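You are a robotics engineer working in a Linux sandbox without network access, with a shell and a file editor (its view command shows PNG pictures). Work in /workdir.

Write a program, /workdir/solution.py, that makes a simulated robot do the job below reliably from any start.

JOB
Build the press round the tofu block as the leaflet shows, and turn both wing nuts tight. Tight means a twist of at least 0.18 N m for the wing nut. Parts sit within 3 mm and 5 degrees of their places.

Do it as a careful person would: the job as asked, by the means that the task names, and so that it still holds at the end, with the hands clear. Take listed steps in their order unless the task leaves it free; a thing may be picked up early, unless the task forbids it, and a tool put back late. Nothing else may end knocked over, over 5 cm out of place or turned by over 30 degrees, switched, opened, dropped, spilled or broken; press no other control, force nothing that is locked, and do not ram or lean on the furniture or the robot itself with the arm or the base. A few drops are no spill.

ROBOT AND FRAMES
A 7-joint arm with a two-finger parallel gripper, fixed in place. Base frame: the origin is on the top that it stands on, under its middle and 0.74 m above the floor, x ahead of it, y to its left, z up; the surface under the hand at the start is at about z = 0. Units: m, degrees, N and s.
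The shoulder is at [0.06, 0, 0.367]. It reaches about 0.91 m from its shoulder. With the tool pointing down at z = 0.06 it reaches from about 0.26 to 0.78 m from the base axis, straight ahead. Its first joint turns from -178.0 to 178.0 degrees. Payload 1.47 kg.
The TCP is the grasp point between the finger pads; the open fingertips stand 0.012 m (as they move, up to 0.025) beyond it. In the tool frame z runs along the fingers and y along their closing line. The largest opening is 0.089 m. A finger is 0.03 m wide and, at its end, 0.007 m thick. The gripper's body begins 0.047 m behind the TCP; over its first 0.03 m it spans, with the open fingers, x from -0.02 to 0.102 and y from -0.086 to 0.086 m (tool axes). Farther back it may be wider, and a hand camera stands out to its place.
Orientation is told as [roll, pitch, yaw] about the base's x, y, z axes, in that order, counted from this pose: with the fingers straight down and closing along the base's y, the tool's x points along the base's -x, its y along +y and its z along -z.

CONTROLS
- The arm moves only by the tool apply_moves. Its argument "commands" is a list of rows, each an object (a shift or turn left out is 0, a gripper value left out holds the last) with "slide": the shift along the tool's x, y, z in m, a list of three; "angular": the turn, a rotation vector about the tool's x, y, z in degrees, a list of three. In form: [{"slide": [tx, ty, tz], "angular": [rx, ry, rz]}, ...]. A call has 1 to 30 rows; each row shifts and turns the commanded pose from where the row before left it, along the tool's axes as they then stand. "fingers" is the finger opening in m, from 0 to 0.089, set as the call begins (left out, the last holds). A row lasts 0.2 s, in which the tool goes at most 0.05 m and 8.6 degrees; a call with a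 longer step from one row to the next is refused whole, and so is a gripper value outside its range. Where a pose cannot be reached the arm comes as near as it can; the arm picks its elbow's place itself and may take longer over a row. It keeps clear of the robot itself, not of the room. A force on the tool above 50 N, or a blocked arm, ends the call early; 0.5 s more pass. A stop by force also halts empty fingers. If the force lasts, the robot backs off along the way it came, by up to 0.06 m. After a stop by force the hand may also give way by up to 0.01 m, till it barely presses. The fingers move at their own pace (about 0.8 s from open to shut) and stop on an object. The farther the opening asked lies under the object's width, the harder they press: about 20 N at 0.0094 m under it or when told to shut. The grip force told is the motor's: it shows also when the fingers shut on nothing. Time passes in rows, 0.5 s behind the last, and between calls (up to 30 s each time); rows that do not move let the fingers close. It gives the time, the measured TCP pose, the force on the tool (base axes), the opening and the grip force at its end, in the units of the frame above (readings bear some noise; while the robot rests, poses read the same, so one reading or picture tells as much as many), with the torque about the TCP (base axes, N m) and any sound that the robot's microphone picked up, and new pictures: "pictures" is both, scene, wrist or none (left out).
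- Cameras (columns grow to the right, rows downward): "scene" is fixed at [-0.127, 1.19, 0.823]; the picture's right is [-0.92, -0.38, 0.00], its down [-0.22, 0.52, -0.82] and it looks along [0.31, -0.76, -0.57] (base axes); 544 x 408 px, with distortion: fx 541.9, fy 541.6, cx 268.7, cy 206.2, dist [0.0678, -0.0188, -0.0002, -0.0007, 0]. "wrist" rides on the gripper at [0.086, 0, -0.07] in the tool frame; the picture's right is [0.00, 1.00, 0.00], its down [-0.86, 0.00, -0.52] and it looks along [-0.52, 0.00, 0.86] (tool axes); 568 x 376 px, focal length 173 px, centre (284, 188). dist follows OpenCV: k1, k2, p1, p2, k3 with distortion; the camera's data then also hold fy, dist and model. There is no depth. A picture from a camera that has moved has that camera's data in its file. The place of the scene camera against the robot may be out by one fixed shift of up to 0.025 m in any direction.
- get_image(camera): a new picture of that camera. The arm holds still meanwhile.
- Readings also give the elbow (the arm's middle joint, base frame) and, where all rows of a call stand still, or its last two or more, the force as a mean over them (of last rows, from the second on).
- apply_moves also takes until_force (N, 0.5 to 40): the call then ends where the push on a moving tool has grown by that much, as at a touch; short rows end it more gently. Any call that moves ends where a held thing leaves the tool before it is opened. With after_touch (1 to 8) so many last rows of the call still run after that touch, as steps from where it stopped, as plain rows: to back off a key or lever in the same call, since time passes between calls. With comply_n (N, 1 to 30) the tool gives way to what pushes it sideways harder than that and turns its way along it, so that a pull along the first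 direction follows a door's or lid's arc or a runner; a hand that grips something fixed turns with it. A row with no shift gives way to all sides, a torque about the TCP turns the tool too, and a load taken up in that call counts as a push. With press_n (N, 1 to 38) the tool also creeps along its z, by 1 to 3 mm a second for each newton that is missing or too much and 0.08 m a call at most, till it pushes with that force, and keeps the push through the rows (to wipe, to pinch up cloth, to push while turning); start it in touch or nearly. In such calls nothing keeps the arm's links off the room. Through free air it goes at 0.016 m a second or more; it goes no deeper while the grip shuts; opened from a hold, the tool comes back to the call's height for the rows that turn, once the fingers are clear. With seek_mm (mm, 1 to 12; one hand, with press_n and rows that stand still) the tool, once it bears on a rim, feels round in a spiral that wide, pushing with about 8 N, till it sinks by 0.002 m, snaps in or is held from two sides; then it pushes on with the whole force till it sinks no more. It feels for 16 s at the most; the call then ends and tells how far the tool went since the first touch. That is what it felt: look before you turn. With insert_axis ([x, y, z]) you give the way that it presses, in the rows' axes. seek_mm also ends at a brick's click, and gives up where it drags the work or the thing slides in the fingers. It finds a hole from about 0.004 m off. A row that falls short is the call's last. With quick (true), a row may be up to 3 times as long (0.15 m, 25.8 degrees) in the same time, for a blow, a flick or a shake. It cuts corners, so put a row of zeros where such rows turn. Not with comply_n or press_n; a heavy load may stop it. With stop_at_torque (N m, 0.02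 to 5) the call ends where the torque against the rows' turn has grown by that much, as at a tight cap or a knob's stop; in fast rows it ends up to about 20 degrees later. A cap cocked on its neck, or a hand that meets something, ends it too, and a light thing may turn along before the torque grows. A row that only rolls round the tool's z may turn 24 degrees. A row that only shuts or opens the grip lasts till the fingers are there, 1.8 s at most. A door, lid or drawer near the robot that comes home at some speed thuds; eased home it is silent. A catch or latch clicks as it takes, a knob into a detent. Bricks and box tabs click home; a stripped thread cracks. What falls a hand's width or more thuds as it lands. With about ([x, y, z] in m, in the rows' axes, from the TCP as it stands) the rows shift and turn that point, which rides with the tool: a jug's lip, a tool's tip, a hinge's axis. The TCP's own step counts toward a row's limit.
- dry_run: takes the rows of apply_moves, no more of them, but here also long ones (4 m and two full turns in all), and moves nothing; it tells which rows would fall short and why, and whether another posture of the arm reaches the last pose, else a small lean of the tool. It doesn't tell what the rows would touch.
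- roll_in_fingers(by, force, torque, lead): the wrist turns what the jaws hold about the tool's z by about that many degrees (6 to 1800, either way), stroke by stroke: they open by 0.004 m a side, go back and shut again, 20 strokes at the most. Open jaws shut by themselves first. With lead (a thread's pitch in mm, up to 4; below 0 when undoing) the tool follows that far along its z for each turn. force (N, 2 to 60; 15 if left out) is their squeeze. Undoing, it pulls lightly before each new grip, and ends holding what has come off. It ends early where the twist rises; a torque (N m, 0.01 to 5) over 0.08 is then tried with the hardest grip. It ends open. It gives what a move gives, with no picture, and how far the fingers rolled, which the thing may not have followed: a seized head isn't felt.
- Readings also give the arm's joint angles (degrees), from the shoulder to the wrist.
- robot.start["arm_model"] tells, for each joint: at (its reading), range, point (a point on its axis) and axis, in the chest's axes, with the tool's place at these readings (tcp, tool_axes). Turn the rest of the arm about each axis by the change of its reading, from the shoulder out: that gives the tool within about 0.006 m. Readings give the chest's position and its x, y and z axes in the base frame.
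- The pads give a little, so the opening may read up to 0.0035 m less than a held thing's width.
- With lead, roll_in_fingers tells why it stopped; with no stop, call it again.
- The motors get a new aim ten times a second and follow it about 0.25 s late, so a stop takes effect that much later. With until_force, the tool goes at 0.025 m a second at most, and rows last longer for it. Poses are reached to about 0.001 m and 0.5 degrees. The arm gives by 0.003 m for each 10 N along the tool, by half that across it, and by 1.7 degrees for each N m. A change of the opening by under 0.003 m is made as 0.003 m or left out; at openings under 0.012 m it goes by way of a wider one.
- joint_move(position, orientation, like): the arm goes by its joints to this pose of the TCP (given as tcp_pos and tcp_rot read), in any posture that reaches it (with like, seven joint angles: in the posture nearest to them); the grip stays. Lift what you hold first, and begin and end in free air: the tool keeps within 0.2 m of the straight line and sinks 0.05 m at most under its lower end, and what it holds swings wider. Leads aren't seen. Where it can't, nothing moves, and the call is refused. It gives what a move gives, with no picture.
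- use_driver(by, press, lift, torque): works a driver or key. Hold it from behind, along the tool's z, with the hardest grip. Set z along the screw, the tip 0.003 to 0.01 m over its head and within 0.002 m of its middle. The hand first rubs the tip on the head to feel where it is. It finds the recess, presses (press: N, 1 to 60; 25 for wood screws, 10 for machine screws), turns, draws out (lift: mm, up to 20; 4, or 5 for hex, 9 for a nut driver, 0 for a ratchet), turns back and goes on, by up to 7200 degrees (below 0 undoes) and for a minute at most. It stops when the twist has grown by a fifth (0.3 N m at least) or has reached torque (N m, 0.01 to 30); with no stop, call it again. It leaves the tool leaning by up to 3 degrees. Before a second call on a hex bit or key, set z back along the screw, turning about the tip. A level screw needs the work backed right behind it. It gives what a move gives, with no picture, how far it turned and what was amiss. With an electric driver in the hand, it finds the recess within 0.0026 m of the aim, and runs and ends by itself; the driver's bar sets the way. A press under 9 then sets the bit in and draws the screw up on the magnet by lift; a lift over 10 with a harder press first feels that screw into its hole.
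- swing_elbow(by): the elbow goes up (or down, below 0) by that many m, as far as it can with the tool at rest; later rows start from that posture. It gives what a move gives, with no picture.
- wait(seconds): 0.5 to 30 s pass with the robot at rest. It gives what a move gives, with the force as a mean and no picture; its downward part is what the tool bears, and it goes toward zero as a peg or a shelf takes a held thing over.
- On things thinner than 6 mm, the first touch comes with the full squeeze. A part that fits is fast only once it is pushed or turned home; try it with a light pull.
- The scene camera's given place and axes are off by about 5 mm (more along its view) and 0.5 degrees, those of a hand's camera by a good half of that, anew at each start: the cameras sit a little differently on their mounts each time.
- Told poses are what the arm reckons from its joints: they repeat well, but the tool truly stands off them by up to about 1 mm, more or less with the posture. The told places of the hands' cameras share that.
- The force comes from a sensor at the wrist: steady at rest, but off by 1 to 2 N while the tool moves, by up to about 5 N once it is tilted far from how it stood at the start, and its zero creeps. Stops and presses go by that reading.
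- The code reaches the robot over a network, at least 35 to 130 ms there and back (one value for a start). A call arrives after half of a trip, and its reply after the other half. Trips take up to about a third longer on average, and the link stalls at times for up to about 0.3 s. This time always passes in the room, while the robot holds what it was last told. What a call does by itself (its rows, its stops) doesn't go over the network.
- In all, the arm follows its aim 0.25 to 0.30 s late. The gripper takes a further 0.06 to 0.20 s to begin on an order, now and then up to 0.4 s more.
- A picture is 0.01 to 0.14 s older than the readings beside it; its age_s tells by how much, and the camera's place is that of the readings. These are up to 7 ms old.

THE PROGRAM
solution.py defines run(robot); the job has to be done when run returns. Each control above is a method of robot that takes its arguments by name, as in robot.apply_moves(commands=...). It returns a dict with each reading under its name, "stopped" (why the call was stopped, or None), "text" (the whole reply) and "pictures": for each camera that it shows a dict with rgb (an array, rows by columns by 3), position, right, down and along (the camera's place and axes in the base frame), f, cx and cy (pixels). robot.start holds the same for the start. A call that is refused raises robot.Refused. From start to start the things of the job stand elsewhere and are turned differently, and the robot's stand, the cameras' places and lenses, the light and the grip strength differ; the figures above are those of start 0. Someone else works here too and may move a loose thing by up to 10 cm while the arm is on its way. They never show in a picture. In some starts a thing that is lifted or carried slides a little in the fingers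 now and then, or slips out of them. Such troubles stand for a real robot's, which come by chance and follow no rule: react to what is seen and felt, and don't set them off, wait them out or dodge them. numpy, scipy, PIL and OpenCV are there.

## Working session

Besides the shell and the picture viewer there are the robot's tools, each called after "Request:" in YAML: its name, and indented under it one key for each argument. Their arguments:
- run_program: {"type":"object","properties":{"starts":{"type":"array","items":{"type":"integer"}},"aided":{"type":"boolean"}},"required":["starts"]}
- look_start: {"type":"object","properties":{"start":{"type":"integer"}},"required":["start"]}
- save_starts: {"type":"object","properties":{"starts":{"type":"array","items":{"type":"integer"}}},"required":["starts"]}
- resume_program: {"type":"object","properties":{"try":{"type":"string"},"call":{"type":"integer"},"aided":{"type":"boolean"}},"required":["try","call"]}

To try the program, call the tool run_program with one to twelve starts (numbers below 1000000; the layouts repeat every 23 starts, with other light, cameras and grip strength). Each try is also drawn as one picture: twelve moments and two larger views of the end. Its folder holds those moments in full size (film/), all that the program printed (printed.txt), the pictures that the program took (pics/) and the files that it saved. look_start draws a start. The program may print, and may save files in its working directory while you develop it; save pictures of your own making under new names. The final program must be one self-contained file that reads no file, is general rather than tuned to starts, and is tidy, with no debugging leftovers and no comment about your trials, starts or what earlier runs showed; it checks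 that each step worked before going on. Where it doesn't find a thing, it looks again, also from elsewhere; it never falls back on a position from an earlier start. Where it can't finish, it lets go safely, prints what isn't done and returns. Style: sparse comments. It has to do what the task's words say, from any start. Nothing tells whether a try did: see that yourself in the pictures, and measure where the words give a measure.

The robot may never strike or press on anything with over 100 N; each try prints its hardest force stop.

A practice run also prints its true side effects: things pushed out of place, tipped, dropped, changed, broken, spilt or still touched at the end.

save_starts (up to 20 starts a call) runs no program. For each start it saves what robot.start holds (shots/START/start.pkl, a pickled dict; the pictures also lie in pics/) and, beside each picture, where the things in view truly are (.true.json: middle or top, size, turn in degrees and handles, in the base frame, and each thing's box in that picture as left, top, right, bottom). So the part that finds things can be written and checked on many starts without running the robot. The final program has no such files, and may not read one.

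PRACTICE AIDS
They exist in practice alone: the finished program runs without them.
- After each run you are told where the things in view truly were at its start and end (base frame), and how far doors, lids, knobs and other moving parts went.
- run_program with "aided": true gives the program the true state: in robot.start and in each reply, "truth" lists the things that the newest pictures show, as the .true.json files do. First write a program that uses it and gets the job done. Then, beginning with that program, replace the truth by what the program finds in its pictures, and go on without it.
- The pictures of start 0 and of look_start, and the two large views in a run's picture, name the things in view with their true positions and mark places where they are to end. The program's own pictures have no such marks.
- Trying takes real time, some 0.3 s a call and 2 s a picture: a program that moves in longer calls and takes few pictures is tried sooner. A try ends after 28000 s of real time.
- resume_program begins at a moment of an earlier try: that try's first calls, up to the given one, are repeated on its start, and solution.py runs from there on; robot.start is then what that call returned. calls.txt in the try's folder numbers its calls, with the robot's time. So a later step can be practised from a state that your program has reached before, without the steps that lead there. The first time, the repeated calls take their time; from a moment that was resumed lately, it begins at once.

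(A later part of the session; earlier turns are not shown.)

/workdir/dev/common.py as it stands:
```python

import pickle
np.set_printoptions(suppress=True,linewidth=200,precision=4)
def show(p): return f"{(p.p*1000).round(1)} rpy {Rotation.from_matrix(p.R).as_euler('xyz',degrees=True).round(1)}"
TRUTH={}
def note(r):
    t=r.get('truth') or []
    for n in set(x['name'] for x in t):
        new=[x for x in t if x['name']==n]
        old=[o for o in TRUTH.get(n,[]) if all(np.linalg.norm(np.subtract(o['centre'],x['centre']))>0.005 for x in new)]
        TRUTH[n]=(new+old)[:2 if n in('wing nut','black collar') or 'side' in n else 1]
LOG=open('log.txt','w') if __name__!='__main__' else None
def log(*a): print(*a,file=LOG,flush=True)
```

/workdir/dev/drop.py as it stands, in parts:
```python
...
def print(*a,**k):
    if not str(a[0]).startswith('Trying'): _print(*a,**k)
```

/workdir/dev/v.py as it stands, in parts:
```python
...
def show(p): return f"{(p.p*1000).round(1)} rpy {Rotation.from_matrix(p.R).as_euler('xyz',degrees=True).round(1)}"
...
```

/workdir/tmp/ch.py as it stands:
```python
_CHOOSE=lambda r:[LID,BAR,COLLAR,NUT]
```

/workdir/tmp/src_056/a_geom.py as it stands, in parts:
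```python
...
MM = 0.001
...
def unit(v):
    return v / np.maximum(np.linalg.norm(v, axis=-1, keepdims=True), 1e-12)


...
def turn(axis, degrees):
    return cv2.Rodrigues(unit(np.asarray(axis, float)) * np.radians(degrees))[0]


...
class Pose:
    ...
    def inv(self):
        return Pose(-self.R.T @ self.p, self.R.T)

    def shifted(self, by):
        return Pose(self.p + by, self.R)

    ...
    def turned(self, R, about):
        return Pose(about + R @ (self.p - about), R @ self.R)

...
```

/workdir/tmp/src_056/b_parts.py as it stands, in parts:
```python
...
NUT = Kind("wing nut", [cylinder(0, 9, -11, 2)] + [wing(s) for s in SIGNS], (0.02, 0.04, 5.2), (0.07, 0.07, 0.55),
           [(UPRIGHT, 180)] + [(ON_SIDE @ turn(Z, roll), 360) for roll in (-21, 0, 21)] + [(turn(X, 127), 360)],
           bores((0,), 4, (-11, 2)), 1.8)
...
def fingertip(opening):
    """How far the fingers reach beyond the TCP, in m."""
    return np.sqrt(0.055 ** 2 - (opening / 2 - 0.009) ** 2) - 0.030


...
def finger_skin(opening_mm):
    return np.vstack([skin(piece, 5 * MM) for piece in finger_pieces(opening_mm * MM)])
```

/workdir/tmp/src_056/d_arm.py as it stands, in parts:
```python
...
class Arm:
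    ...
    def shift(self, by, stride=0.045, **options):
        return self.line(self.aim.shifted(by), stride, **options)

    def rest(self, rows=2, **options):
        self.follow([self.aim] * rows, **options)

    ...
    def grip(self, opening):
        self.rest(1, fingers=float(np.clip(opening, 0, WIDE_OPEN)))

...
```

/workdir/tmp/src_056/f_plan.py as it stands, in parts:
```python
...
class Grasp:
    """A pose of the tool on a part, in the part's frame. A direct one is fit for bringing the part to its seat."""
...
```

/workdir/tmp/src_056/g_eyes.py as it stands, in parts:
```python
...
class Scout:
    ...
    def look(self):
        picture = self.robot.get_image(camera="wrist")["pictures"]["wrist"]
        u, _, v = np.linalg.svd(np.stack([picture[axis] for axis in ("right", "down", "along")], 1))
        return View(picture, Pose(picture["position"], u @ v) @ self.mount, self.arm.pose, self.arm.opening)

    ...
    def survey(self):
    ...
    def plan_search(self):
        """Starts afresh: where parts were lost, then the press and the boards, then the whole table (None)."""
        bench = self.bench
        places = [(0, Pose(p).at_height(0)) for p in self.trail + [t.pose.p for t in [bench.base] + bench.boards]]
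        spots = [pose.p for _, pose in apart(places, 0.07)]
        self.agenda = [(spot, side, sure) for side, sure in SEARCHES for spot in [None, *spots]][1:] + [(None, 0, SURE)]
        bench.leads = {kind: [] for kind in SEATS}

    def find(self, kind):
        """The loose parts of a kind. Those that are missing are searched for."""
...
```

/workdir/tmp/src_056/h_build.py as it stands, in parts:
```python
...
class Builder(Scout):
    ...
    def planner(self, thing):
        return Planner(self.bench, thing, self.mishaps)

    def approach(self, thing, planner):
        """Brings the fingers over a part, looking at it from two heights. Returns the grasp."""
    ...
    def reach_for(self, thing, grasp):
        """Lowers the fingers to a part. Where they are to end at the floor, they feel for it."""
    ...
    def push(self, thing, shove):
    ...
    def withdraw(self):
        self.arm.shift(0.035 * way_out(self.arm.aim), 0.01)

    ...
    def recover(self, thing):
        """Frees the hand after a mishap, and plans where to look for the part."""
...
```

```bash
cd /workdir && cat src/b_parts.py
```

```text
# ---------------------------------------------------------------- the kit (mm)
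# The base's origin lies on the table under its middle; the other parts' origins are their middles.

BASE_TOP, GROOVE_Y, NOTCH_X, STUD_X, STUD_TOP = 28, 36, 52, 98, 140
SIGNS = (-1, 1)


def span(sign, a, b):
    return sign * a, sign * b


def wing(sign):
    outline = [(7, 2), (18, 9), (21, 21.5), (13.5, 22), (7, 11.5)]
    return np.array([(sign * x, y, z - 11) for x, z in outline for y in (-1.5, 1.5)]) * MM


def bores(places, radius, heights):
    return [(circle(x, radius, z, 14), STEP) for x in places for z in heights]


BASE_PRINT = ([(rectangle(43.9, 28, BASE_TOP), BRIGHT_LINE)]
              + [(box((x,), 19, (BASE_TOP,)), DARK_LINE) for x in 13.3 * np.arange(-2.5, 3)])
UPRIGHT, ON_SIDE, UPSIDE_DOWN = np.eye(3), turn(X, 90), turn(X, 180)
TUMBLES = [(turn(Y, pitch) @ turn(X, roll), 360) for pitch in (0, -22, 22, -50, 50, -90, 90)
           for roll in np.linspace(0, 180, 1 + round(6 * np.cos(np.radians(pitch))))]


class Kind(Solid):
    """A solid with its colour (log red/green, log green/blue, log green), that colour's spread,
    and the ways it can rest: each an orientation and the turn after which it looks the same."""

    def __init__(self, name, pieces, colour, spread, rests, lines=(), spacing=2.5):
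        super().__init__(pieces, lines, spacing * MM)
        self.name, self.colour, self.spread, self.rests = name, colour, spread, rests
        self.radius = np.linalg.norm(self.corners, axis=1).max()

    def surface(self):
        return np.vstack([skin(piece, min(self.radius / 15, 2.5 * MM)) for piece in self.pieces])

    def twins(self):
        """The turns about its own axis after which it looks the same."""
        return [turn(Z, yaw) for yaw in range(0, 360, self.rests[0][1])]

    def likeness(self, colours):
        return np.exp(-(((colours - self.colour) / self.spread) ** 2).sum(-1) / 2)

    def resting(self, pose, level):
        return pose.shifted(Z * (level - pose(self.corners)[:, 2].min()))

    def levelled(self, pose):
        """The nearest pose in which it rests on level ground."""
        up = max((pose.R @ twin @ rest[2] for rest, _ in self.rests for twin in self.twins), key=lambda up: up[2])
        return pose.turned(swing(up, Z), pose.p)


BASE = Kind("base", [box(120, 80, (0, BASE_TOP))] + [cylinder(s * STUD_X, 7, BASE_TOP, 104) for s in SIGNS]
            + [cylinder(s * STUD_X, 3.7, 104, STUD_TOP - 0.3) for s in SIGNS],
            (0.15, 0.11, 4.55), (0.08, 0.07, 0.3), [(UPRIGHT, 180)],
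            BASE_PRINT + [(rectangle(75.5, span(s, 30.5, 41.5), BASE_TOP), STEP) for s in SIGNS], 4)
TOFU = Kind("tofu", [box(43.6, 27.6, 17.7)], (0.04, 0.13, 5.5), (0.08, 0.09, 0.4), [(UPRIGHT, 180), (ON_SIDE, 180)])
LONG_SIDE = Kind("long side", [box(75, 5, (-31, 4)), box(46.5, 5, (4, 31))]
                 + [box(span(s, 57.5, 75), 5, (4, 31)) for s in SIGNS],
                 (0.26, 0.39, 4.9), (0.09, 0.1, 0.55), [(UPRIGHT, 180), (ON_SIDE, 360)])
SHORT_SIDE = Kind("short side", [box(55, 5, (0, 27)), box(30.5, 5, (-27, 0))]
                  + [box(span(s, 41.5, 55), 5, (-27, 0)) for s in SIGNS],
                  (0.46, 0.27, 4.55), (0.1, 0.11, 0.55), [(UPRIGHT, 180), (ON_SIDE, 360)])
LID = Kind("lid", [box(46, 30, (-20, -8)), box(27.3, 12.7, (-8, 19.7))],
           (0.26, 0.37, 4.9), (0.09, 0.1, 0.55), [(UPRIGHT, 180)])
BAR = Kind("bar", [box(118, 15, 8)], (0.2, 0.15, 4.45), (0.09, 0.08, 0.3), [(UPRIGHT, 180), (ON_SIDE, 180)],
           bores((-STUD_X, STUD_X), 4.6, (-8, 8)), 3)
COLLAR = Kind("collar", [cylinder(0, 12, -6, 6)], (0.0, 0.01, 4.3), (0.07, 0.07, 0.35),
              [(UPRIGHT, 1), (ON_SIDE, 180)], bores((0,), 4.3, (-6, 6)))
NUT = Kind("wing nut", [cylinder(0, 9, -11, 2)] + [wing(s) for s in SIGNS], (0.02, 0.04, 5.2), (0.07, 0.07, 0.55),
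           [(UPRIGHT, 180)] + [(ON_SIDE @ turn(Z, roll), 360) for roll in (-21, 0, 21)] + [(turn(X, 127), 360)],
           bores((0,), 4, (-11, 2)), 1.8)
RACK, BOARD = (Kind("board", [box(159.5, 159.5, (0, 10))], colour, (0.08, 0.08, 0.6), [(UPRIGHT, 90)], spacing=8)
               for colour in [(-0.16, 0.2, 4.95), (-0.22, 0.03, 4.85)])
REVERSIBLE = TOFU, BAR, COLLAR
RACK_SLOTS = list(zip([LONG_SIDE, LONG_SIDE, SHORT_SIDE, SHORT_SIDE], [(20, y, 10) for y in (-115, -40, 35, 110)]))
HOLDERS = Solid([box(kind.high[0] / MM + 5, 10, (0, 12)) + np.array(at) * MM for kind, at in RACK_SLOTS], spacing=0.1)
LEAFLET = Kind("leaflet", [np.vstack([box(210, 97, (0,)), box(210, (85, 97), (265,))])],
               (0.04, 0.06, 5.55), (0.1, 0.1, 0.25), [(UPRIGHT, 360)], spacing=10)
BACKDROP = Solid([np.vstack([box(224, 102, (0,)), box(224, (80, 102), (269,))]), box(1500, (85, 400), (0, 1500))],
                 spacing=1)  # the leaflet, with a margin, and the wall behind it
STUDS = Solid(BASE.pieces[1:], spacing=0.1)
ROBOT_STAND = Solid([box(141, (-134, 219), (75, 100)), box((-23, 143), 36, (100, 430)), box((-5, 125), 80, (100, 430)),
                     box((-135, -75), (140, 200), (100, 900))], spacing=0.1)


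def right_way_up(kind, pose):
    return pose @ Pose(R=UPSIDE_DOWN) if kind in REVERSIBLE and pose.z[2] < 0 else pose


def nearest_twin(kind, pose, like):
    return min((pose @ Pose(R=twin) for twin in kind.twins), key=like.angle)


def seat(x, y, z, yaw=0):
    return Pose(np.array([x, y, z]) * MM, turn(Z, yaw))


# The parts' places on the base, in the leaflet's order.
SEATS = {TOFU: [seat(0, 0, 46)],
         LONG_SIDE: [seat(0, s * GROOVE_Y, 51) for s in SIGNS],
         SHORT_SIDE: [seat(s * NOTCH_X, 0, 55, 90) for s in SIGNS],
         LID: [seat(0, 0, 84)],
         BAR: [seat(0, 0, 112)],
         COLLAR: [seat(s * STUD_X, 0, 126) for s in SIGNS],
         NUT: [seat(s * STUD_X, 0, 143) for s in SIGNS]}


# ---------------------------------------------------------------- the hand (mm, tool frame)

def fingertip(opening):
    """How far the fingers reach beyond the TCP, in m."""
    return np.sqrt(0.055 ** 2 - (opening / 2 - 0.009) ** 2) - 0.030


def finger_pieces(opening):
    y, z = opening / 2 / MM, fingertip(opening) / MM
    knuckle = np.arctan2(z + 30, y - 9) - np.radians(29)
    outlines = [(15, [(y, z), (y + 7, z), (y + 7, z - 44), (y, z - 44)]),
                (10, [(y + 7, z - 10), (y + 13, z - 14), (y + 18, z - 46), (y + 4, z - 46)]),
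                (15, [(y + 4, z - 42), (y + 11, z - 39), (y + 18, z - 44), (27, -80), (13, -72)]),
                (10, [(y + 15, z - 41), (y + 32, z - 57), (y + 26, z - 68), (y + 4, z - 53)]),
                (9, [(y + 30, z - 55), (35 + 57 * np.cos(knuckle), -91 + 57 * np.sin(knuckle)), (40, -98),
                     (y + 20, z - 65)])]
    return [np.array([(x, sign * a, b) for a, b in outline for x in (-half, half)]) * MM
            for half, outline in outlines for sign in SIGNS]


def skin(piece, spacing):
    """Points all over a convex piece."""
    points = []
    for corners in piece[ConvexHull(piece).simplices]:
        n = int(np.ptp(corners, axis=0).max() / spacing * 1.5) + 1
        points += [np.array([i, j, n - i - j]) @ corners / n for i in range(n + 1) for j in range(n + 1 - i)]
    points = np.array(points)
    return np.vstack([piece, points[np.unique((points / spacing).round(), axis=0, return_index=True)[1]]])


HOUSING = np.vstack([skin(np.vstack([box(29, 30, (-47,)), box(33, 53, (-72,)), box(41, 55, (-160,))]), 10 * MM),
                     skin(box((-63, -36), 20, (-128, -82)), 10 * MM),
                     skin(box((72, 112), 17, (-108, -63)), 8 * MM),
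                     skin(box((35, 100), 15, (-135, -92)), 12 * MM),
                     skin(cylinder(0, 52, -340, -160)[::4], 25 * MM)])


@functools.cache
def finger_skin(opening_mm):
    return np.vstack([skin(piece, 5 * MM) for piece in finger_pieces(opening_mm * MM)])
```

```bash
cd /workdir && cat src/d_arm.py; cat dev/t55.py; cd dev; python3 t55.py 40 | tail -30
```

```text
# ---------------------------------------------------------------- the arm

SHOULDER = np.array([0.06, 0.0, 0.367])
UPPER_ARM, FOREARM, WRIST = (0.293, 0.0525), (0.3425, 0.0775), (0.2468, 0.076)  # length and offset
TOOL_DOWN = np.diag([-1.0, 1.0, -1.0])
WIDE_OPEN = 0.089


class Failed(Exception):
    """A step didn't work."""


class Lost(Failed):
    """A part isn't where it was thought to be."""


def pointing_down(p, camera_side):
    """The tool at p, fingers down, with its camera toward the given heading."""
    return Pose(p, turn(Z, camera_side + 180) @ TOOL_DOWN)


def around_shoulder(azimuth, radius, z):
    return SHOULDER * [1, 1, 0] + turn(Z, azimuth) @ [radius, 0, z]


def reach_of(p):
    return np.linalg.norm((p - SHOULDER)[:2])


def outward(p):
    return unit((p - SHOULDER) * [1, 1, 0])


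def dot(a, b):
    return (a * b).sum(-1, keepdims=True)


def tool_at(joints):
    links = [0 * X, 0 * X, 0 * X, (UPPER_ARM[1], 0, UPPER_ARM[0]), (-FOREARM[1], 0, FOREARM[0]), 0 * X,
             (-WRIST[1], 0, WRIST[0])]
    pose = Pose(SHOULDER)
    for link, axis, angle in zip(links, itertools.cycle((Z, Y)), joints):
        pose = pose @ Pose(link, turn(axis, angle))
    return pose @ Pose(R=turn(Z, 180))


def postures(tool):
    """The elbow-up joint angles that reach a tool pose, and each one's loads: 0 at ease, 1 at a limit."""
    def angle(a, b, axis):
        return np.arctan2(dot(np.cross(a, b), axis), dot(a, b))

    def link_axis(link, length, offset):
        return unit(link * length + np.cross(elbow_axis, link) * offset)

    roll, branch = (column.reshape(-1, 1) for column in np.meshgrid(np.radians(np.arange(-168, 169, 2)), SIGNS))
    offset, hinge = tool.x * np.cos(roll) - tool.y * np.sin(roll), -tool.y * np.cos(roll) - tool.x * np.sin(roll)
    wrist = tool.p - SHOULDER - WRIST[0] * tool.z - WRIST[1] * offset
    upper, fore, span = np.hypot(*UPPER_ARM), np.hypot(*FOREARM), np.sqrt(dot(wrist, wrist))

    # The elbow lies on a circle round the line to the wrist, where the forearm is square to the wrist's hinge.
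    line, along_line = wrist / span, (upper ** 2 - fore ** 2 + span ** 2) / (2 * span)
    radius, across = np.sqrt(np.abs(upper ** 2 - along_line ** 2)), unit(hinge - line * dot(hinge, line))
    slant = np.arctan2(radius, span - along_line) + np.arctan2(FOREARM[1], FOREARM[0])
    aside = dot(hinge, line) / np.maximum(dot(hinge, across), 1e-9) / np.tan(slant)
    spoke = across * aside + np.cross(line, across) * branch * np.sqrt(np.abs(1 - aside ** 2))
    elbow = line * along_line + spoke * radius

    elbow_axis = unit(np.cross(elbow, wrist))
    upper_axis, fore_axis = link_axis(elbow, UPPER_ARM[0], -UPPER_ARM[1]), link_axis(wrist - elbow, *FOREARM)
    side = unit(np.cross(Z, upper_axis))
    side *= np.where(dot(side, elbow_axis) < 0, -1, 1)
    joints = np.degrees(np.hstack([angle(Y, side, Z), angle(Z, upper_axis, side), angle(side, elbow_axis, upper_axis),
                                   angle(upper_axis, fore_axis, elbow_axis) % (2 * np.pi),
                                   angle(elbow_axis, hinge, fore_axis), angle(fore_axis, tool.z, hinge), roll]))
    swung, flipped = np.abs(elbow_axis[:, 2:]), joints[:, 5:6] < 10
    loads = np.hstack([(joints - [0, 0, 0, 104.5, 0, 42, 0]) / [172, 112, 120, 64, 170, 125, 170],
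                       0.95 * flipped, np.sqrt(swung / 0.7)])
    loads[:, 3:4] += 0.25 * swung * ~flipped  # The robot draws a swung elbow back up, which folds it further.
    elbow_up = dot(elbow_axis, np.cross(Z, wrist))[:, 0] > 0
    usable = elbow_up & (np.abs(np.hstack([aside, along_line / upper, loads[:, :7]])) < 1).all(1)
    return joints[usable], np.abs(loads[usable])


def posture(tool):
    """The easiest joint angles for a tool pose, and their greatest load."""
    joints, loads = postures(tool)
    if not len(joints):
        return None, np.inf
    easiest = (loads ** 8).sum(1).argmin()
    return joints[easiest], loads[easiest].max()


def posture_for(path, now, inertia):
    """The joint angles from which the tool can best go along a path. inertia favours those near the present ones."""
    costs, after = np.zeros(1), None
    for tool in path[::-1]:
        joints, loads = postures(tool)
        if not len(joints):
            raise Failed("a pose is out of reach")
        onward = 0 if after is None else (costs + cdist(joints, after, "sqeuclidean") / 150).min(1)
        costs, after = onward + (loads ** 8).sum(1) + loads[:, 2] ** 2 + loads[:, -1] ** 4, joints
    change = inertia * (((after - now) / 180) ** 2).sum(1) + 0.5 * (after[:, 5] * now[5] < 0)
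    return after[np.argmin(costs / len(path) + change)]


def joint_routes(start, goal):
    """Ways between two postures, as lists of postures: the straight one, then ones that draw the arm in."""
    def drawn_in(share, shoulder):
        q = start + (goal - start) * share
        plumb = np.degrees(np.arctan(np.tan(np.radians(30 - shoulder)) * np.cos(np.radians(q[4]))))
        return np.array([q[0], shoulder, q[2], 150, q[4], plumb, q[6]])

    stations = [(0.5,), (0, 1), (0, 0.5, 1), (0, 0.25, 0.5, 0.75, 1)]
    return [[start, goal]] + [[start, *(drawn_in(share, shoulder) for share in shares), goal]
                              for shares in stations for shoulder in (-10, -22, -35)]


def between(a, b, share):
    return Pose(a.p + (b.p - a.p) * share, a.R @ cv2.Rodrigues(cv2.Rodrigues(a.R.T @ b.R)[0] * share)[0])


def steps(a, b, stride=0.045, twist=8.0):
    n = int(max(a.distance(b) / stride, a.angle(b) / twist)) + 1
    return [between(a, b, (i + 1) / n) for i in range(n)]


class Arm:
    """The robot's controls in the base frame. aim is the commanded pose, pose the measured one."""

    def __init__(self, robot):
        self.robot = robot
        self._read(robot.start)
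        self.aim = self.pose

    def _read(self, reply):
        self.reply = reply
        turned = Rotation.from_euler("xyz", reply["tcp_rot"], degrees=True).as_matrix()
        self.pose = Pose(reply["tcp_pos"], turned @ TOOL_DOWN)
        self.joints, self.opening = np.array(reply["joint angles"]), reply["gripper_width"]
        self.force, self.torque = np.array(reply["ft_force"]), np.array(reply["ft_torque"])
        self.squeeze, self.stopped = reply["gripper_force"], reply["stopped"]

    def _rows(self, path):
        """The rows for a path, rounded as the robot does it, and the pose at which they end."""
        rows, end = [], self.aim
        for pose in path:
            move = end.inv() @ pose
            slide, angular = move.p.round(4), Rotation.from_matrix(move.R).as_rotvec(degrees=True).round(1)
            rows.append({"slide": slide.tolist(), "angular": angular.tolist()})
            end = end @ Pose(slide, turn(angular, np.linalg.norm(angular)))
        return rows, end

    def follow(self, path, **options):
        """Runs through the poses, one row each. Tells whether the tool got to the last."""
        for part in (path[i:i + 30] for i in range(0, len(path), 30)):
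            rows, end = self._rows(part)
            try:
                self._read(self.robot.apply_moves(commands=rows, **options))
            except self.robot.Refused as reason:
                raise Failed(f"the robot refused a move ({reason})") from reason
            if self.stopped or self.pose.distance(end) > 5 * MM or self.pose.angle(end) > 3:
                passed = [self.pose]
                if "row's line" in str(self.stopped):
                    passed = [p for a, b in zip([self.aim] + part, part) for p in steps(a, b, 0.2 * MM, 0.2)]
                self.aim = min(passed, key=lambda p: p.distance(self.pose) + MM * p.angle(self.pose))
                return False
            self.aim = end
        return True

    def line(self, goal, stride=0.045, **options):
        return self.follow(steps(self.aim, goal, stride), **options)

    def move(self, goal, stride=0.045, **options):
        if not self.line(goal, stride, **options):
            raise Failed(f"the hand didn't get there ({self.stopped or 'out of reach'})")

    def shift(self, by, stride=0.045, **options):
        return self.line(self.aim.shifted(by), stride, **options)

    def rest(self, rows=2, **options):
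        self.follow([self.aim] * rows, **options)

    def press_down(self, force, **options):
        self.rest(press_n=force, insert_axis=(-self.aim.R[2]).tolist(), **options)
        self.aim = self.pose

    def grip(self, opening):
        self.rest(1, fingers=float(np.clip(opening, 0, WIDE_OPEN)))

    def swing_to(self, joints, splits=3):
        """Goes straight to a posture by the joints, in shorter legs where the robot refuses a long one.

        Tells whether the robot found a way."""
        goal = tool_at(joints)
        angles = Rotation.from_matrix(goal.R @ TOOL_DOWN).as_euler("xyz", degrees=True)
        try:
            self._read(self.robot.joint_move(position=goal.p.tolist(), orientation=angles.tolist(),
                                             like=joints.tolist()))
        except self.robot.Refused:
            return splits > 0 and all(self.swing_to(q, splits - 1) for q in ((self.joints + joints) / 2, joints))
        self.aim = goal
        if self.stopped or self.pose.distance(goal) > 5 * MM:
            self.aim = self.pose
            raise Failed(f"the arm stopped on its way ({self.stopped})")
        return True
import glob,re,sys,numpy as np
from scipy.spatial.transform import Rotation as Ro
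num=lambda s:np.array(re.findall(r'-?\d+\.?\d*',s),float)
for f in sorted(glob.glob('../runs/*/log.txt')):
    if f[8:11]<sys.argv[1]: continue
    L=open(f).read().split('\n'); out=[]
    G=max([float(x) for x in re.findall(r' g ([\d.]+) ',' '.join(L))],default=0)
    for i,l in enumerate(L):
        if '> take wing nut' not in l: continue
        a=re.findall(r'\[[^\]]*\]',l); p,rpy=num(a[0]),num(a[1]); R=Ro.from_euler('xyz',rpy,degrees=True).as_matrix()
        if R[2,2]>0.5: continue
        rec=[x for x in L[:i] if '= recognise' in x][-1]; d=num(re.search(r'TRUE d (\[[^\]]*\])',rec)[1]) if 'TRUE' in rec else np.zeros(3)
        prev=[x for x in L[:i] if x.split()[:1]==['m']][-1]; b=re.findall(r'\[[^\]]*\]',prev); t=num(b[1]); yaw=np.radians(num(b[2])[2]); y=np.array([-np.sin(yaw),np.cos(yaw),0])
        w=[float(re.search(r' w ([\d.]+)',x)[1]) for x in L[i+1:i+3]]
        low=-np.sign(R[2,0])*np.sign(R[:,0]@y)
        out.append(f"{'ok ' if w[1]>36 else 'BAD'} w{w[0]:.0f} t{np.degrees(np.arccos(R[2,2])):.0f} r{abs(np.degrees(np.arcsin(R[2,0]))):.0f} off{(p-d-t)@y*low:+.1f} sh{(t-p+d)[:2]@R[:2,2]:.0f}")
    if out: print(f[8:-8].replace('start',''),f'g{G:.0f}',' | '.join(out))
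```

```bash
cd /workdir/dev; python3 t55.py 030 | cut -c1-260 | tail -70; cat trace.py | head -80
```

```text
030_1 g29 ok  w50 t92 r19 off+0.4 sh4 | ok  w51 t92 r17 off-0.4 sh3 | BAD w24 t91 r22 off+7.6 sh8
030_2 g29 ok  w50 t91 r19 off-3.2 sh7 | ok  w51 t94 r8 off-2.4 sh12 | ok  w52 t90 r4 off+0.5 sh19 | ok  w45 t91 r20 off+6.0 sh10
030_4 g26 ok  w46 t90 r14 off+4.9 sh8 | ok  w45 t91 r18 off+4.4 sh8 | ok  w51 t125 r1 off-0.8 sh9 | BAD w34 t125 r1 off-0.1 sh10 | BAD w24 t89 r19 off+3.3 sh6
034_13 g29 ok  w41 t91 r18 off-0.6 sh4 | BAD w27 t89 r19 off+0.4 sh10 | ok  w41 t90 r18 off+0.3 sh8
034_17 g29 ok  w41 t91 r18 off+0.6 sh4 | ok  w41 t91 r18 off+0.4 sh4
034_20 g29 ok  w41 t90 r16 off+0.2 sh7 | ok  w41 t91 r18 off+0.1 sh8
034_22 g26 ok  w41 t92 r19 off+0.1 sh7 | ok  w41 t92 r17 off-0.4 sh11 | ok  w41 t92 r17 off+0.3 sh5 | ok  w41 t92 r18 off-0.8 sh8
038_0 g21 ok  w41 t92 r19 off+0.8 sh7 | ok  w42 t92 r1 off-0.3 sh3 | ok  w41 t91 r18 off+1.0 sh6 | BAD w27 t91 r18 off+0.0 sh3 | ok  w42 t128 r0 off-0.7 sh8 | ok  w41 t91 r16 off-0.6 sh4
038_12 g24 ok  w41 t91 r19 off+0.3 sh2 | BAD w27 t91 r19 off+0.2 sh4
038_16 g22 ok  w41 t91 r17 off+0.7 sh11 | ok  w41 t92 r17 off+1.2 sh3 | ok  w42 t126 r2 off+0.9 sh9 | ok  w41 t92 r17 off+0.4 sh3
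038_8 g29 ok  w41 t93 r18 off+0.4 sh8 | ok  w41 t92 r16 off-0.7 sh5 | ok  w41 t92 r16 off-0.5 sh4
050_7 g29 ok  w41 t92 r18 off-0.1 sh7 | ok  w41 t91 r18 off-0.2 sh4 | BAD w22 t92 r18 off-3.4 sh-2 | BAD w34 t92 r18 off-2.8 sh-3 | ok  w41 t92 r19 off-0.4 sh13
051_11 g29 ok  w41 t91 r18 off+0.2 sh11 | ok  w42 t93 r1 off-0.9 sh24 | BAD w13 t86 r27 off+8.1 sh9
052_10 g28 ok  w41 t93 r18 off+0.1 sh3 | ok  w41 t93 r17 off+0.4 sh3 | ok  w41 t91 r18 off-0.1 sh3
052_14 g26 ok  w41 t91 r17 off+0.7 sh7 | BAD w27 t91 r17 off-0.2 sh8
052_3 g29 ok  w41 t91 r18 off+0.5 sh4 | ok  w42 t90 r3 off+0.7 sh3
052_5 g27 ok  w41 t91 r17 off+1.1 sh3
052_6 g22 ok  w41 t92 r16 off-0.4 sh2 | ok  w41 t93 r16 off-0.3 sh4
054_10 g28 BAD w41 t93 r0 off+0.1 sh7
055_15 g29 BAD w27 t94 r17 off-1.2 sh3 | BAD w26 t95 r17 off-0.4 sh2
055_18 g28 ok  w41 t91 r19 off-0.3 sh12 | BAD w12 t122 r2 off-3.7 sh2 | ok  w41 t92 r18 off-0.4 sh7
055_19 g29 ok  w41 t91 r18 off+0.7 sh4 | ok  w41 t92 r19 off+0.4 sh3 | BAD w22 t92 r20 off+0.6 sh4 | ok  w41 t91 r16 off+0.2 sh3
055_21 g23 ok  w41 t92 r19 off-0.2 sh7 | ok  w41 t90 r18 off+0.6 sh3 | ok  w42 t127 r4 off+0.4 sh9 | ok  w41 t92 r18 off-0.7 sh3
055_26 g29 ok  w41 t91 r18 off+0.1 sh3 | ok  w41 t92 r16 off+1.2 sh6 | ok  w42 t93 r1 off+1.1 sh5 | ok  w41 t90 r16 off-0.7 sh7 | ok  w41 t91 r17 off+0.9 sh3
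055_33 g29 BAD w27 t92 r19 off-0.2 sh16 | ok  w41 t90 r20 off+0.5 sh4 | ok  w41 t91 r18 off-0.6 sh7 | BAD w42 t125 r1 off+0.2 sh10 | ok  w42 t125 r1 off+0.4 sh13 | ok  w41 t92 r18 off-0.9 sh3

import time as _t, traceback as _tb
_N0=[0]; _B=[None]; _V=[]; _depth=[0]
def _fmt(a):
    if isinstance(a,Pose): return show(a)
    if isinstance(a,Thing): return f'{getattr(a.kind,"name","?")} {show(a.pose)}'
    if isinstance(a,Kind): return a.name
    if isinstance(a,(float,np.floating)): return f'{a:.4g}'
    if isinstance(a,(int,str,bool,np.ndarray,np.bool_,type(None))): return str(a)
    if isinstance(a,tuple): return '('+', '.join(map(_fmt,a))+')'
    return '.'
_N={'tofu':'tofu block','lid':'press lid','bar':'press bar','collar':'black collar','wing nut':'wing nut','long side':'long mould side','short side':'short mould side','base':'tofu press base'}
_LAST={}
def _tr(th):
    T=[t for t in _LAST.get('truth') or [] if t['name']==_N.get(th.kind.name)]
    if not T: return ''
    t=min(T,key=lambda t:np.linalg.norm(th.pose.p-t['centre']))
    return f" TRUE d {((th.pose.p-t['centre'])*1000).round(1)} yaw {t['yaw']} tilt {t['tilt']}"
def _wrap(cls,name):
    f=getattr(cls,name)
    def g(self,*a,**k):
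        _B[0]=self; ind=' '*_depth[0]; short=name in('recognise','inspect_grip','confirm','track_base')
        if not short: log(ind+'>',name,*[_fmt(x) for x in a],f'call {_LAST["n"]}')
        if name in('mount_part','insert','screw_down','line_up','take','put_down','tighten','approach','recover','inspect_press'): _S[(_LAST['n'],name)]=_full(self,a)
        _depth[0]+=1
        try: r=f(self,*a,**k)
        except Exception as e: log(ind+'!',name,repr(e)[:200]); raise
        finally: _depth[0]-=1
        if name in('recognise',): log(ind+'=',name,_fmt(r),_fmt(a[0]),_tr(a[0]),f'v{len(_V)-1}')
        if name=='confirm': log(ind+'=',name,_fmt(r),show(self.bench.base.pose.inv()@a[0].pose),_tr(a[0]),f'v{len(_V)-1}')
        if name=='inspect_grip': log(ind+'=',name,_fmt(r),'vs grasp',show(self.grasp.tool@self.in_hand),_tr(self.held),f'v{len(_V)-1}')
        if name in('search_base','track_base'): log(ind+'=',name,_fmt(r),show(self.bench.base.pose),_tr(self.bench.base))
        if name in('survey_boards',):
            for t in self.bench.loose: log(ind+'   ',_fmt(t))
        if name=='look_round':
            for k,l in self.bench.leads.items():
                for s,p in list(apart(l,0.02))[:3]*bool(self.bench.missing(k)): log(ind+'= lead',f'{s:.2f}',_fmt(Thing(k,p)),_tr(Thing(k,p)),f'v{len(_V)-1}')
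        if _V and name in('recognise','inspect_grip','track_base','confirm'): _V[-1]['after']=_state(self)
        return r
    setattr(cls,name,g)
_S={}
_KN={id(v):k for k,v in globals().items() if isinstance(v,Solid)}
def _pp(p): return p and (p.p.tolist(),p.R.tolist())
def _full(s,a):
    b=s.bench; L=lambda ts:[(_KN[id(t.kind)],_pp(t.pose)) for t in ts]; g=s.grasp
    return dict(base=_pp(b.base.pose),boards=L(b.boards),fixtures=L(b.fixtures),loose=L(b.loose),seated=L(b.seated),mount=_pp(s.mount),aim=_pp(s.arm.aim),
        held=b.loose.index(s.held) if s.held in b.loose else None,in_hand=_pp(s.in_hand),grasp=g and (_pp(g.tool),float(g.width),float(g.opening),bool(g.direct)),seat=[_pp(x) for x in a if isinstance(x,Pose)])
def _restore(s,d):
    L=lambda ts:[Thing(globals()[k.replace("LEAFLET","BACKDROP")],Pose(*p)) for k,p in ts]; b=s.bench=Bench(Pose(*d['base']))
    b.boards,b.fixtures,b.loose,b.seated=L(d['boards']),L(d['fixtures']),L(d['loose']),L(d['seated']); s.mount=Pose(*d['mount']); s.arm.aim=Pose(*d['aim'])
    if d['held'] is not None:
        s.held=b.loose[d['held']]; s.in_hand=Pose(*d['in_hand']); t,w,o,n=d['grasp']; s.grasp=Grasp(Pose(*t),w/MM,(o-w)/MM,0,n)
    _B[0]=s
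    return [Pose(*p) for p in d['seat']]
def _state(s): return s.bench and [(t.kind.name,t.pose.p,t.pose.R,t is getattr(s,'held',None)) for t in [s.bench.base]+s.bench.loose+s.bench.seated]
for _c in (Scout,)+tuple(Builder.__mro__[:-2]):
    for _n in list(_c.__dict__):
        if callable(_c.__dict__[_n]) and _n not in('__init__','risk','planner','look','rise','room','outline','hand','carry','come_close','finish','aloft','aim_at','check_grip','awkwardness','holding','height_over','release','withdraw','touch_down','parts_left','present_grasp','plan_search'): _wrap(_c,_n)
_look=Scout.look
def _lk(s):
    v=_look(s); h=getattr(s,'in_hand',None)
    _V.append(dict(png=cv2.imencode('.png',v.rgb)[1],f=v.focal,c=v.middle+0.5,cam=(v.camera.p,v.camera.R),tool=(v.tool.p,v.tool.R),w=v.opening,before=_state(s),in_hand=h and (h.p,h.R),truth=_LAST.get('truth'))); return v
Scout.look=_lk
class _R:
    def __init__(s,r): s.r=r; s.start=r.start; s.Refused=r.Refused; _LAST['n']=_N0[0]
    def __getattr__(s,n):
        def f(**k):
            _LAST['n']+=1
            try: r=getattr(s.r,n)(**k)
            except s.Refused as e: _LAST['n']-=1; log('   refused',n,e,np.round(k.get('like',0))); raise
            if n=='get_image': _LAST['truth']=r.get('truth')
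            if n=='joint_move': log(' '*_depth[0]+'  j',_LAST['n'],'t',r['clock'],(np.array(r['tcp_pos'])*1000).round(),np.round(k['like']),np.round(np.subtract(r['joint angles'],k['like'])),'w',round(r['gripper_width']*1000,1),'g',r['gripper_force'],(r['stopped'] or '')[:60],*[l for l in r['text'].split('\n') if 'heard' in l])
            if n=='apply_moves':
                c=k['commands']; o={a:round(float(b),4) if isinstance(b,float) else b for a,b in k.items() if a not in('commands','insert_axis')}
                extra=[l for l in r['text'].split('\n') if 'sound' in l.lower() or 'heard' in l.lower() or 'note' in l.lower() or 'first touch' in l]
                log(' '*_depth[0]+'  m',_LAST['n'],len(c),(np.sum([x['slide'] for x in c],0)*1000).round(1),o,'t',r['clock'],(np.array(r['tcp_pos'])*1000).round(1),r['tcp_rot'],'w',round(r['gripper_width']*1000,1),'g',r['gripper_force'],'F',r['ft_force'],'T',r['ft_torque'],(r['stopped'] or '')[:60],*[l[-32:] if 'first touch' in l else l for l in extra])
            return r
        return f
_run=run
def run(robot):
```

```bash
cd /workdir; tail -15 dev/trace.py; cat dev/tofu_only.py; cat mk.sh; cat src/g_eyes.py
```

```text
            if n=='get_image': _LAST['truth']=r.get('truth')
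            if n=='joint_move': log(' '*_depth[0]+'  j',_LAST['n'],'t',r['clock'],(np.array(r['tcp_pos'])*1000).round(),np.round(k['like']),np.round(np.subtract(r['joint angles'],k['like'])),'w',round(r['gripper_width']*1000,1),'g',r['gripper_force'],(r['stopped'] or '')[:60],*[l for l in r['text'].split('\n') if 'heard' in l])
            if n=='apply_moves':
                c=k['commands']; o={a:round(float(b),4) if isinstance(b,float) else b for a,b in k.items() if a not in('commands','insert_axis')}
                extra=[l for l in r['text'].split('\n') if 'sound' in l.lower() or 'heard' in l.lower() or 'note' in l.lower() or 'first touch' in l]
                log(' '*_depth[0]+'  m',_LAST['n'],len(c),(np.sum([x['slide'] for x in c],0)*1000).round(1),o,'t',r['clock'],(np.array(r['tcp_pos'])*1000).round(1),r['tcp_rot'],'w',round(r['gripper_width']*1000,1),'g',r['gripper_force'],'F',r['ft_force'],'T',r['ft_torque'],(r['stopped'] or '')[:60],*[l[-32:] if 'first touch' in l else l for l in extra])
            return r
        return f
_run=run
def run(robot):
    t=_t.process_time()
    try: _run(_R(robot))
    except Exception: print(_tb.format_exc()[-900:])
    print('cpu',round(_t.process_time()-t),'pics',len(_V),'clock',_B[0].arm.reply['clock'])
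    pickle.dump(_V,open('views.pkl','wb')); pickle.dump(_S,open('states.pkl','wb'))

_pl=Bench.parts_left
Bench.parts_left=lambda s:[k for k in _pl(s) if k is TOFU]
#!/bin/bash
cd /workdir; if [ $# -eq 0 ]; then cat src/*.py > solution.py; else cat src/*.py dev/common.py "$@" > solution.py; fi; python3 -c "exec(open('solution.py').read())"


# ---------------------------------------------------------------- getting about and looking

LOW, HIGH = 0.1, 0.185  # travelling heights: over the loose parts, and over the studs too
SEARCHES = (80, 0.6), (30, 0.5), (130, 0.4)  # rounds: the side to look from, and how sure a sighting has to be
SELF_MARGIN = 0.05  # how far the robot keeps the hand from its stand when it moves by the joints


class Scout:
    """Moves the hand through free air, and keeps the model of the bench up to date from its camera."""

    def __init__(self, robot):
        self.robot, self.arm, self.mount, self.bench = robot, Arm(robot), Pose(), None
        self.trail, self.agenda = [], []  # where parts were lost, and the looks still to be taken for them

    def room(self):
        return Room(self.bench or Bench(Pose(-X)))

    def look(self):
        picture = self.robot.get_image(camera="wrist")["pictures"]["wrist"]
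        u, _, v = np.linalg.svd(np.stack([picture[axis] for axis in ("right", "down", "along")], 1))
        return View(picture, Pose(picture["position"], u @ v) @ self.mount, self.arm.pose, self.arm.opening)

    def hand(self):
        return np.vstack([finger_skin(round(self.arm.opening / MM)), HOUSING])[::3]

    def outline(self):
        """Points all over the hand and its load, in the tool's frame."""
        return self.hand()

    def aloft(self, tool, level=HIGH):
        above = overhead(tool, level - (self.outline() @ tool.R[2]).min())
        return above.shifted(outward(above.p) * max(0, SELF_MARGIN - ROBOT_STAND.distance(above(self.hand())).min()))

    def rise(self, level=HIGH):
        arm = self.arm
        for sidestep in 0, 0, 4 * MM:
            top = self.aloft(arm.aim, level)
            if arm.aim.p[2] > top.p[2] - 5 * MM:
                return
            start = arm.aim.shifted(sidestep * outward(top.p))
            clear = start.at_height(max(start.p[2], top.p[2] - (level - LOW)))
            if arm.follow(steps(start, clear, 0.02) + steps(clear, self.aloft(start, level), 0.02)):
                return
        raise Failed(f"the hand can't be lifted ({arm.stopped})")

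    def risk(self, route):
        """How near a way by the joints takes the hand to things, or how far astray; 0 where it is safe."""
        room, outline = self.room(), self.outline()
        tools = [tool_at(q) for a, b in zip(route, route[1:])
                 for q in np.linspace(a, b, int(np.abs(b - a).max() / 2) + 6)]
        ends, gaps = (tools[0], tools[-1]), [room.gap(tool(outline)) for tool in tools]
        tight = min(gaps[0], gaps[-1]) - min(gaps)
        wide = max(min(tool.p[2] - 0.33, reach_of(tool.p) - 0.5) for tool in tools)
        low = min(tool.p[2] for tool in ends) - 0.015 - min(tool.p[2] for tool in tools)
        tipped = max(tool.z[2] for tool in tools) - max(tool.z[2] for tool in ends) - 0.4
        return 10 * tight + max(wide, 0) + max(low, 0) + max(tipped, 0)

    def travel(self, goal, *then, inertia=0.3, level=HIGH):
        """Goes to a pose over the top of everything, in a posture that also suits the poses that come next."""
        arm, above = self.arm, self.aloft(goal, level)
        self.rise(level)
        stations = [above, goal, *then]
        path = [above] + [tool for a, b in zip(stations, stations[1:]) for tool in steps(a, b, 0.06, 50)]
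        joints = posture_for(path, arm.joints, inertia)
        safe = not self.risk([arm.joints, joints])
        if level < HIGH and not (safe and self.room().gap(above(self.outline())) > 8 * MM):
            return self.travel(goal, *then, inertia=inertia)
        detours = (sorted(joint_routes(arm.joints, joints), key=self.risk)[rank][1:] for rank in range(3))
        if not (safe and arm.swing_to(joints) or any(all(map(arm.swing_to, detour)) for detour in detours)):
            raise Failed("the arm finds no way there")
        if goal.distance(above) > MM:
            arm.move(goal, 0.025)

    def look_at(self, spot, side, height=0.25):
        """A view from above a spot, with the camera turned by about side degrees from outward."""
        room, azimuth = self.room(), np.clip(heading(spot - SHOULDER), -125, 90)
        options = []
        for radius, yaw in itertools.product(np.arange(0.22, 0.67, 0.04), side + np.arange(-60, 61, 30)):
            camera = around_shoulder(azimuth, radius, height)
            tool = pointing_down(camera - turn(Z, azimuth + yaw) @ X * 0.05, azimuth + yaw)
            astray = abs(radius - reach_of(spot)) * 20 + abs(yaw - side) / 90
            options.append((room.cost(tool, WIDE_OPEN) + astray, tool))
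        self.travel(min(options, key=first)[1])
        return self.look()

    def sweep(self, side):
        """Views of the whole table, from an arc round the robot."""
        self.rise()
        self.arm.grip(WIDE_OPEN)
        azimuths, views = range(90, -121, -35), []
        for azimuth in azimuths if heading(self.arm.aim.p - SHOULDER) > -15 else azimuths[::-1]:
            self.travel(pointing_down(around_shoulder(azimuth, 0.36, 0.32), azimuth + side) @ Pose(R=turn(Y, 12)))
            views.append(self.look())
        return views

    def study_base(self, guess, from_afar):
        """Looks at the base from several sides, which also tells how the camera sits on its mount."""
        azimuth, views = heading(guess.p - SHOULDER), []
        across = azimuth + (heading(guess.y) - azimuth + 90) % 180 - 90
        for side in sorted([azimuth - 100, azimuth + 100], key=lambda s: -abs(s - across)) + [across]:
            self.travel(pointing_down(guess.p + 0.19 * Z, side))
            views.append(self.look())
        base, mount, score = calibrate(*rough_calibration(views), from_afar + views)
        if score > 0.5:
            self.arm.move(self.arm.aim.at_height(0.19).shifted(base.p - guess.p), fingers=0.04)
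            self.arm.move(self.arm.aim.at_height(0.11), 0.02)
            base, self.mount, _ = calibrate(base, mount, from_afar + views + [self.look()])
            self.bench = Bench(base)

    def survey(self):
        views = []
        for side in 70, -70:
            views += self.sweep(side)
            for _, guess in itertools.islice(apart([s for view in views for s in base_sightings(view)], 0.05), 2):
                self.study_base(guess, views_of(guess.p, views, 3, 0.1))
                if self.bench:
                    for view in views:
                        view.camera = view.camera @ self.mount
                    return self.survey_boards(views)
        raise Failed("the base of the press wasn't found")

    def survey_boards(self, views):
        self.bench.find_surroundings(views)
        self.rise()
        self.arm.grip(WIDE_OPEN)
        for kind, pose in self.bench.boards:
            aside = 0.07 * unit(np.cross(Z, pose.p - SHOULDER))
            views += [self.look_at(pose.p + sign * aside, sign * 70) for sign in SIGNS]
            if kind is RACK:
                self.bench.read_rack(pose, views)
        self.bench.take_stock(views, 0.5)
        self.bench.follow_leads(0.4)

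    def track_base(self, view, hidden_by=()):
        starts = [self.bench.base.pose @ Pose(8 * MM * way) for way in (0 * X, X, -X, Y, -Y)]
        return self.bench.fit_press(starts, [view], hidden_by)

    def search_base(self):
        bench, base = self.bench, self.bench.base.pose
        for sides in (-80, 80), (-30, 30, 120):
            views = [self.look_at(base.p, side, 0.28) for side in sides]
            guesses = itertools.islice(apart(press_sightings(base, bench.riders(), views), 5 * MM, 2), 5)
            if bench.fit_press([base, *map(second, guesses)], views) > SURE:
                return
        raise Failed("the base isn't where it was")

    def recognise(self, thing, views):
        """Brings a loose part's pose up to date."""
        kind, bench, others = thing.kind, self.bench, self.bench.things(thing)
        found = [bench.settle(kind, thing.pose, views, others)]
        if kind is NUT:
            found += bench.candidates(kind, kind.rests, views, bench.on_floor(thing.pose.p[None]), 0.02, thing)
        if max(found, key=first)[0] < 0.5:
            found += bench.rummage(kind, views, thing.pose.p, 0.02, thing)
        score, pose = max(found, key=first)
        if score < SURE or fit(kind, pose, views[-1:], others, reaches=(2, 2))[1] < 0.8 * SURE:
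            raise Lost(f"the {kind.name} isn't where it was")
        thing.pose = nearest_twin(kind, pose, thing.pose)
        return score

    def look_round(self, spot, side):
        """Checks the loose parts near a spot, and looks there for those that are missing."""
        bench, views = self.bench, [self.look_at(spot, side - 160), self.look_at(spot, side)]
        for thing in [thing for thing in bench.loose if np.linalg.norm((thing.pose.p - spot)[:2]) < 0.15]:
            score, pose = bench.settle(*thing, views, bench.things(thing))
            if score > 0.4:
                thing.pose = pose
            else:
                bench.loose.remove(thing)
        for kind in filter(bench.missing, SEATS):
            bench.leads[kind] += bench.rummage(kind, views, spot, 0.16)
            if kind is bench.parts_left()[0] and np.linalg.norm((bench.base.pose.p - spot)[:2]) < 0.16:
                seated = [bench.fit_in_seat(kind, seat, views) for seat in bench.free_seats(kind)]
                bench.leads[kind] += [(score + 0.1, pose) for score, pose in seated if score > 0.4]

    def plan_search(self):
        """Starts afresh: where parts were lost, then the press and the boards, then the whole table (None)."""
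        bench = self.bench
        places = [(0, Pose(p).at_height(0)) for p in self.trail + [t.pose.p for t in [bench.base] + bench.boards]]
        spots = [pose.p for _, pose in apart(places, 0.07)]
        self.agenda = [(spot, side, sure) for side, sure in SEARCHES for spot in [None, *spots]][1:] + [(None, 0, SURE)]
        bench.leads = {kind: [] for kind in SEATS}

    def find(self, kind):
        """The loose parts of a kind. Those that are missing are searched for."""
        bench = self.bench
        while self.agenda:
            spot, side, sure = self.agenda[0]
            bench.follow_leads(sure)
            if not bench.missing(kind) or (spot is None and any(thing.kind is kind for thing in bench.loose)):
                break
            self.agenda.pop(0)
            with contextlib.suppress(Failed):
                if spot is None:
                    views = self.sweep(side - 100) + [self.look_at(pose.p, side) for _, pose in bench.boards]
                    bench.take_stock(views, sure)
                else:
                    self.look_round(spot, side)
        bench.follow_leads(0.45)
        parts = [thing for thing in bench.loose if thing.kind is kind]
        if not parts:
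            raise Failed(f"the {kind.name} wasn't found")
        return parts
```

```bash
cd /workdir; cat > dev/nutgrip.py <<'E'

def _leaned(b,thing,grasp,lean):
    tool=thing.pose@grasp.tool; up=thing.pose.x*np.sign(thing.pose.x[2])
    axis=unit(np.cross(up,Z)); tips=tool.p+tool.z*fingertip(grasp.width)
    new=tool.turned(turn(axis,lean),tips+8*MM*Z)
    sk=finger_skin(round(grasp.width/MM)); new=new.shifted(Z*(tool(sk)[:,2].min()-new(sk)[:,2].min()))
    return Grasp(thing.pose.inv()@new,grasp.width/MM+0.7,10,0,False)
def _exp(robot):
    b=Builder(robot); b.survey(); arm=b.arm; res={}; n=0
    for k in range(_TRIALS+15):
        if n>=_TRIALS: break
        try:
            b.plan_search(); b.mishaps=[]
            nuts=[t for t in b.find(NUT) if 70<t.pose.tilt<110]
            if not nuts: print('no lying nut'); break
            thing=nuts[(n//len(_VAR))%len(nuts)]; v=_VAR[n%len(_VAR)]
            grasp=b.approach(thing,b.planner(thing))
            if isinstance(grasp,Shove): b.push(thing,grasp); continue
            roll=abs(np.degrees(np.arcsin(thing.pose.x[2])))
            if v[1] and roll>12: grasp=_leaned(b,thing,grasp,v[1])
            b.reach_for(thing,grasp); ws=[]; n+=1
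            for d in v[0]:
                arm.grip(grasp.width+d*MM); ws.append((round(arm.opening/MM,1),arm.squeeze))
            arm.shift(6*MM*Z,3*MM); arm.rest(5); ws.append((round(arm.opening/MM,1),arm.squeeze))
            ok=arm.squeeze>1 and arm.opening>grasp.width-3*MM
            b.look()
            log('RESULT',v,ok,'roll',round(roll),ws,'in tool',show(grasp.tool.inv()),f'v{len(_V)-1}')
            res.setdefault(v,[]).append('.' if ok and roll>12 else ',' if ok else 'X')
            if ok: arm.shift(-5.5*MM*Z,3*MM)
            arm.grip(grasp.opening); b.withdraw()
            if not ok: b.recover(thing)
        except Failed as e:
            print('trouble',e)
            with contextlib.suppress(Failed): b.recover(thing)
    for v in res: print(v,''.join(res[v]))
_run=_exp
E
echo "_TRIALS=40;_VAR=[((-14,),0),((3,-14),0),((-4,),0),((-14,),9)]" > tmp/ch.py; ./mk.sh dev/trace.py dev/nutgrip.py tmp/ch.py
```

```text
(no output)
```

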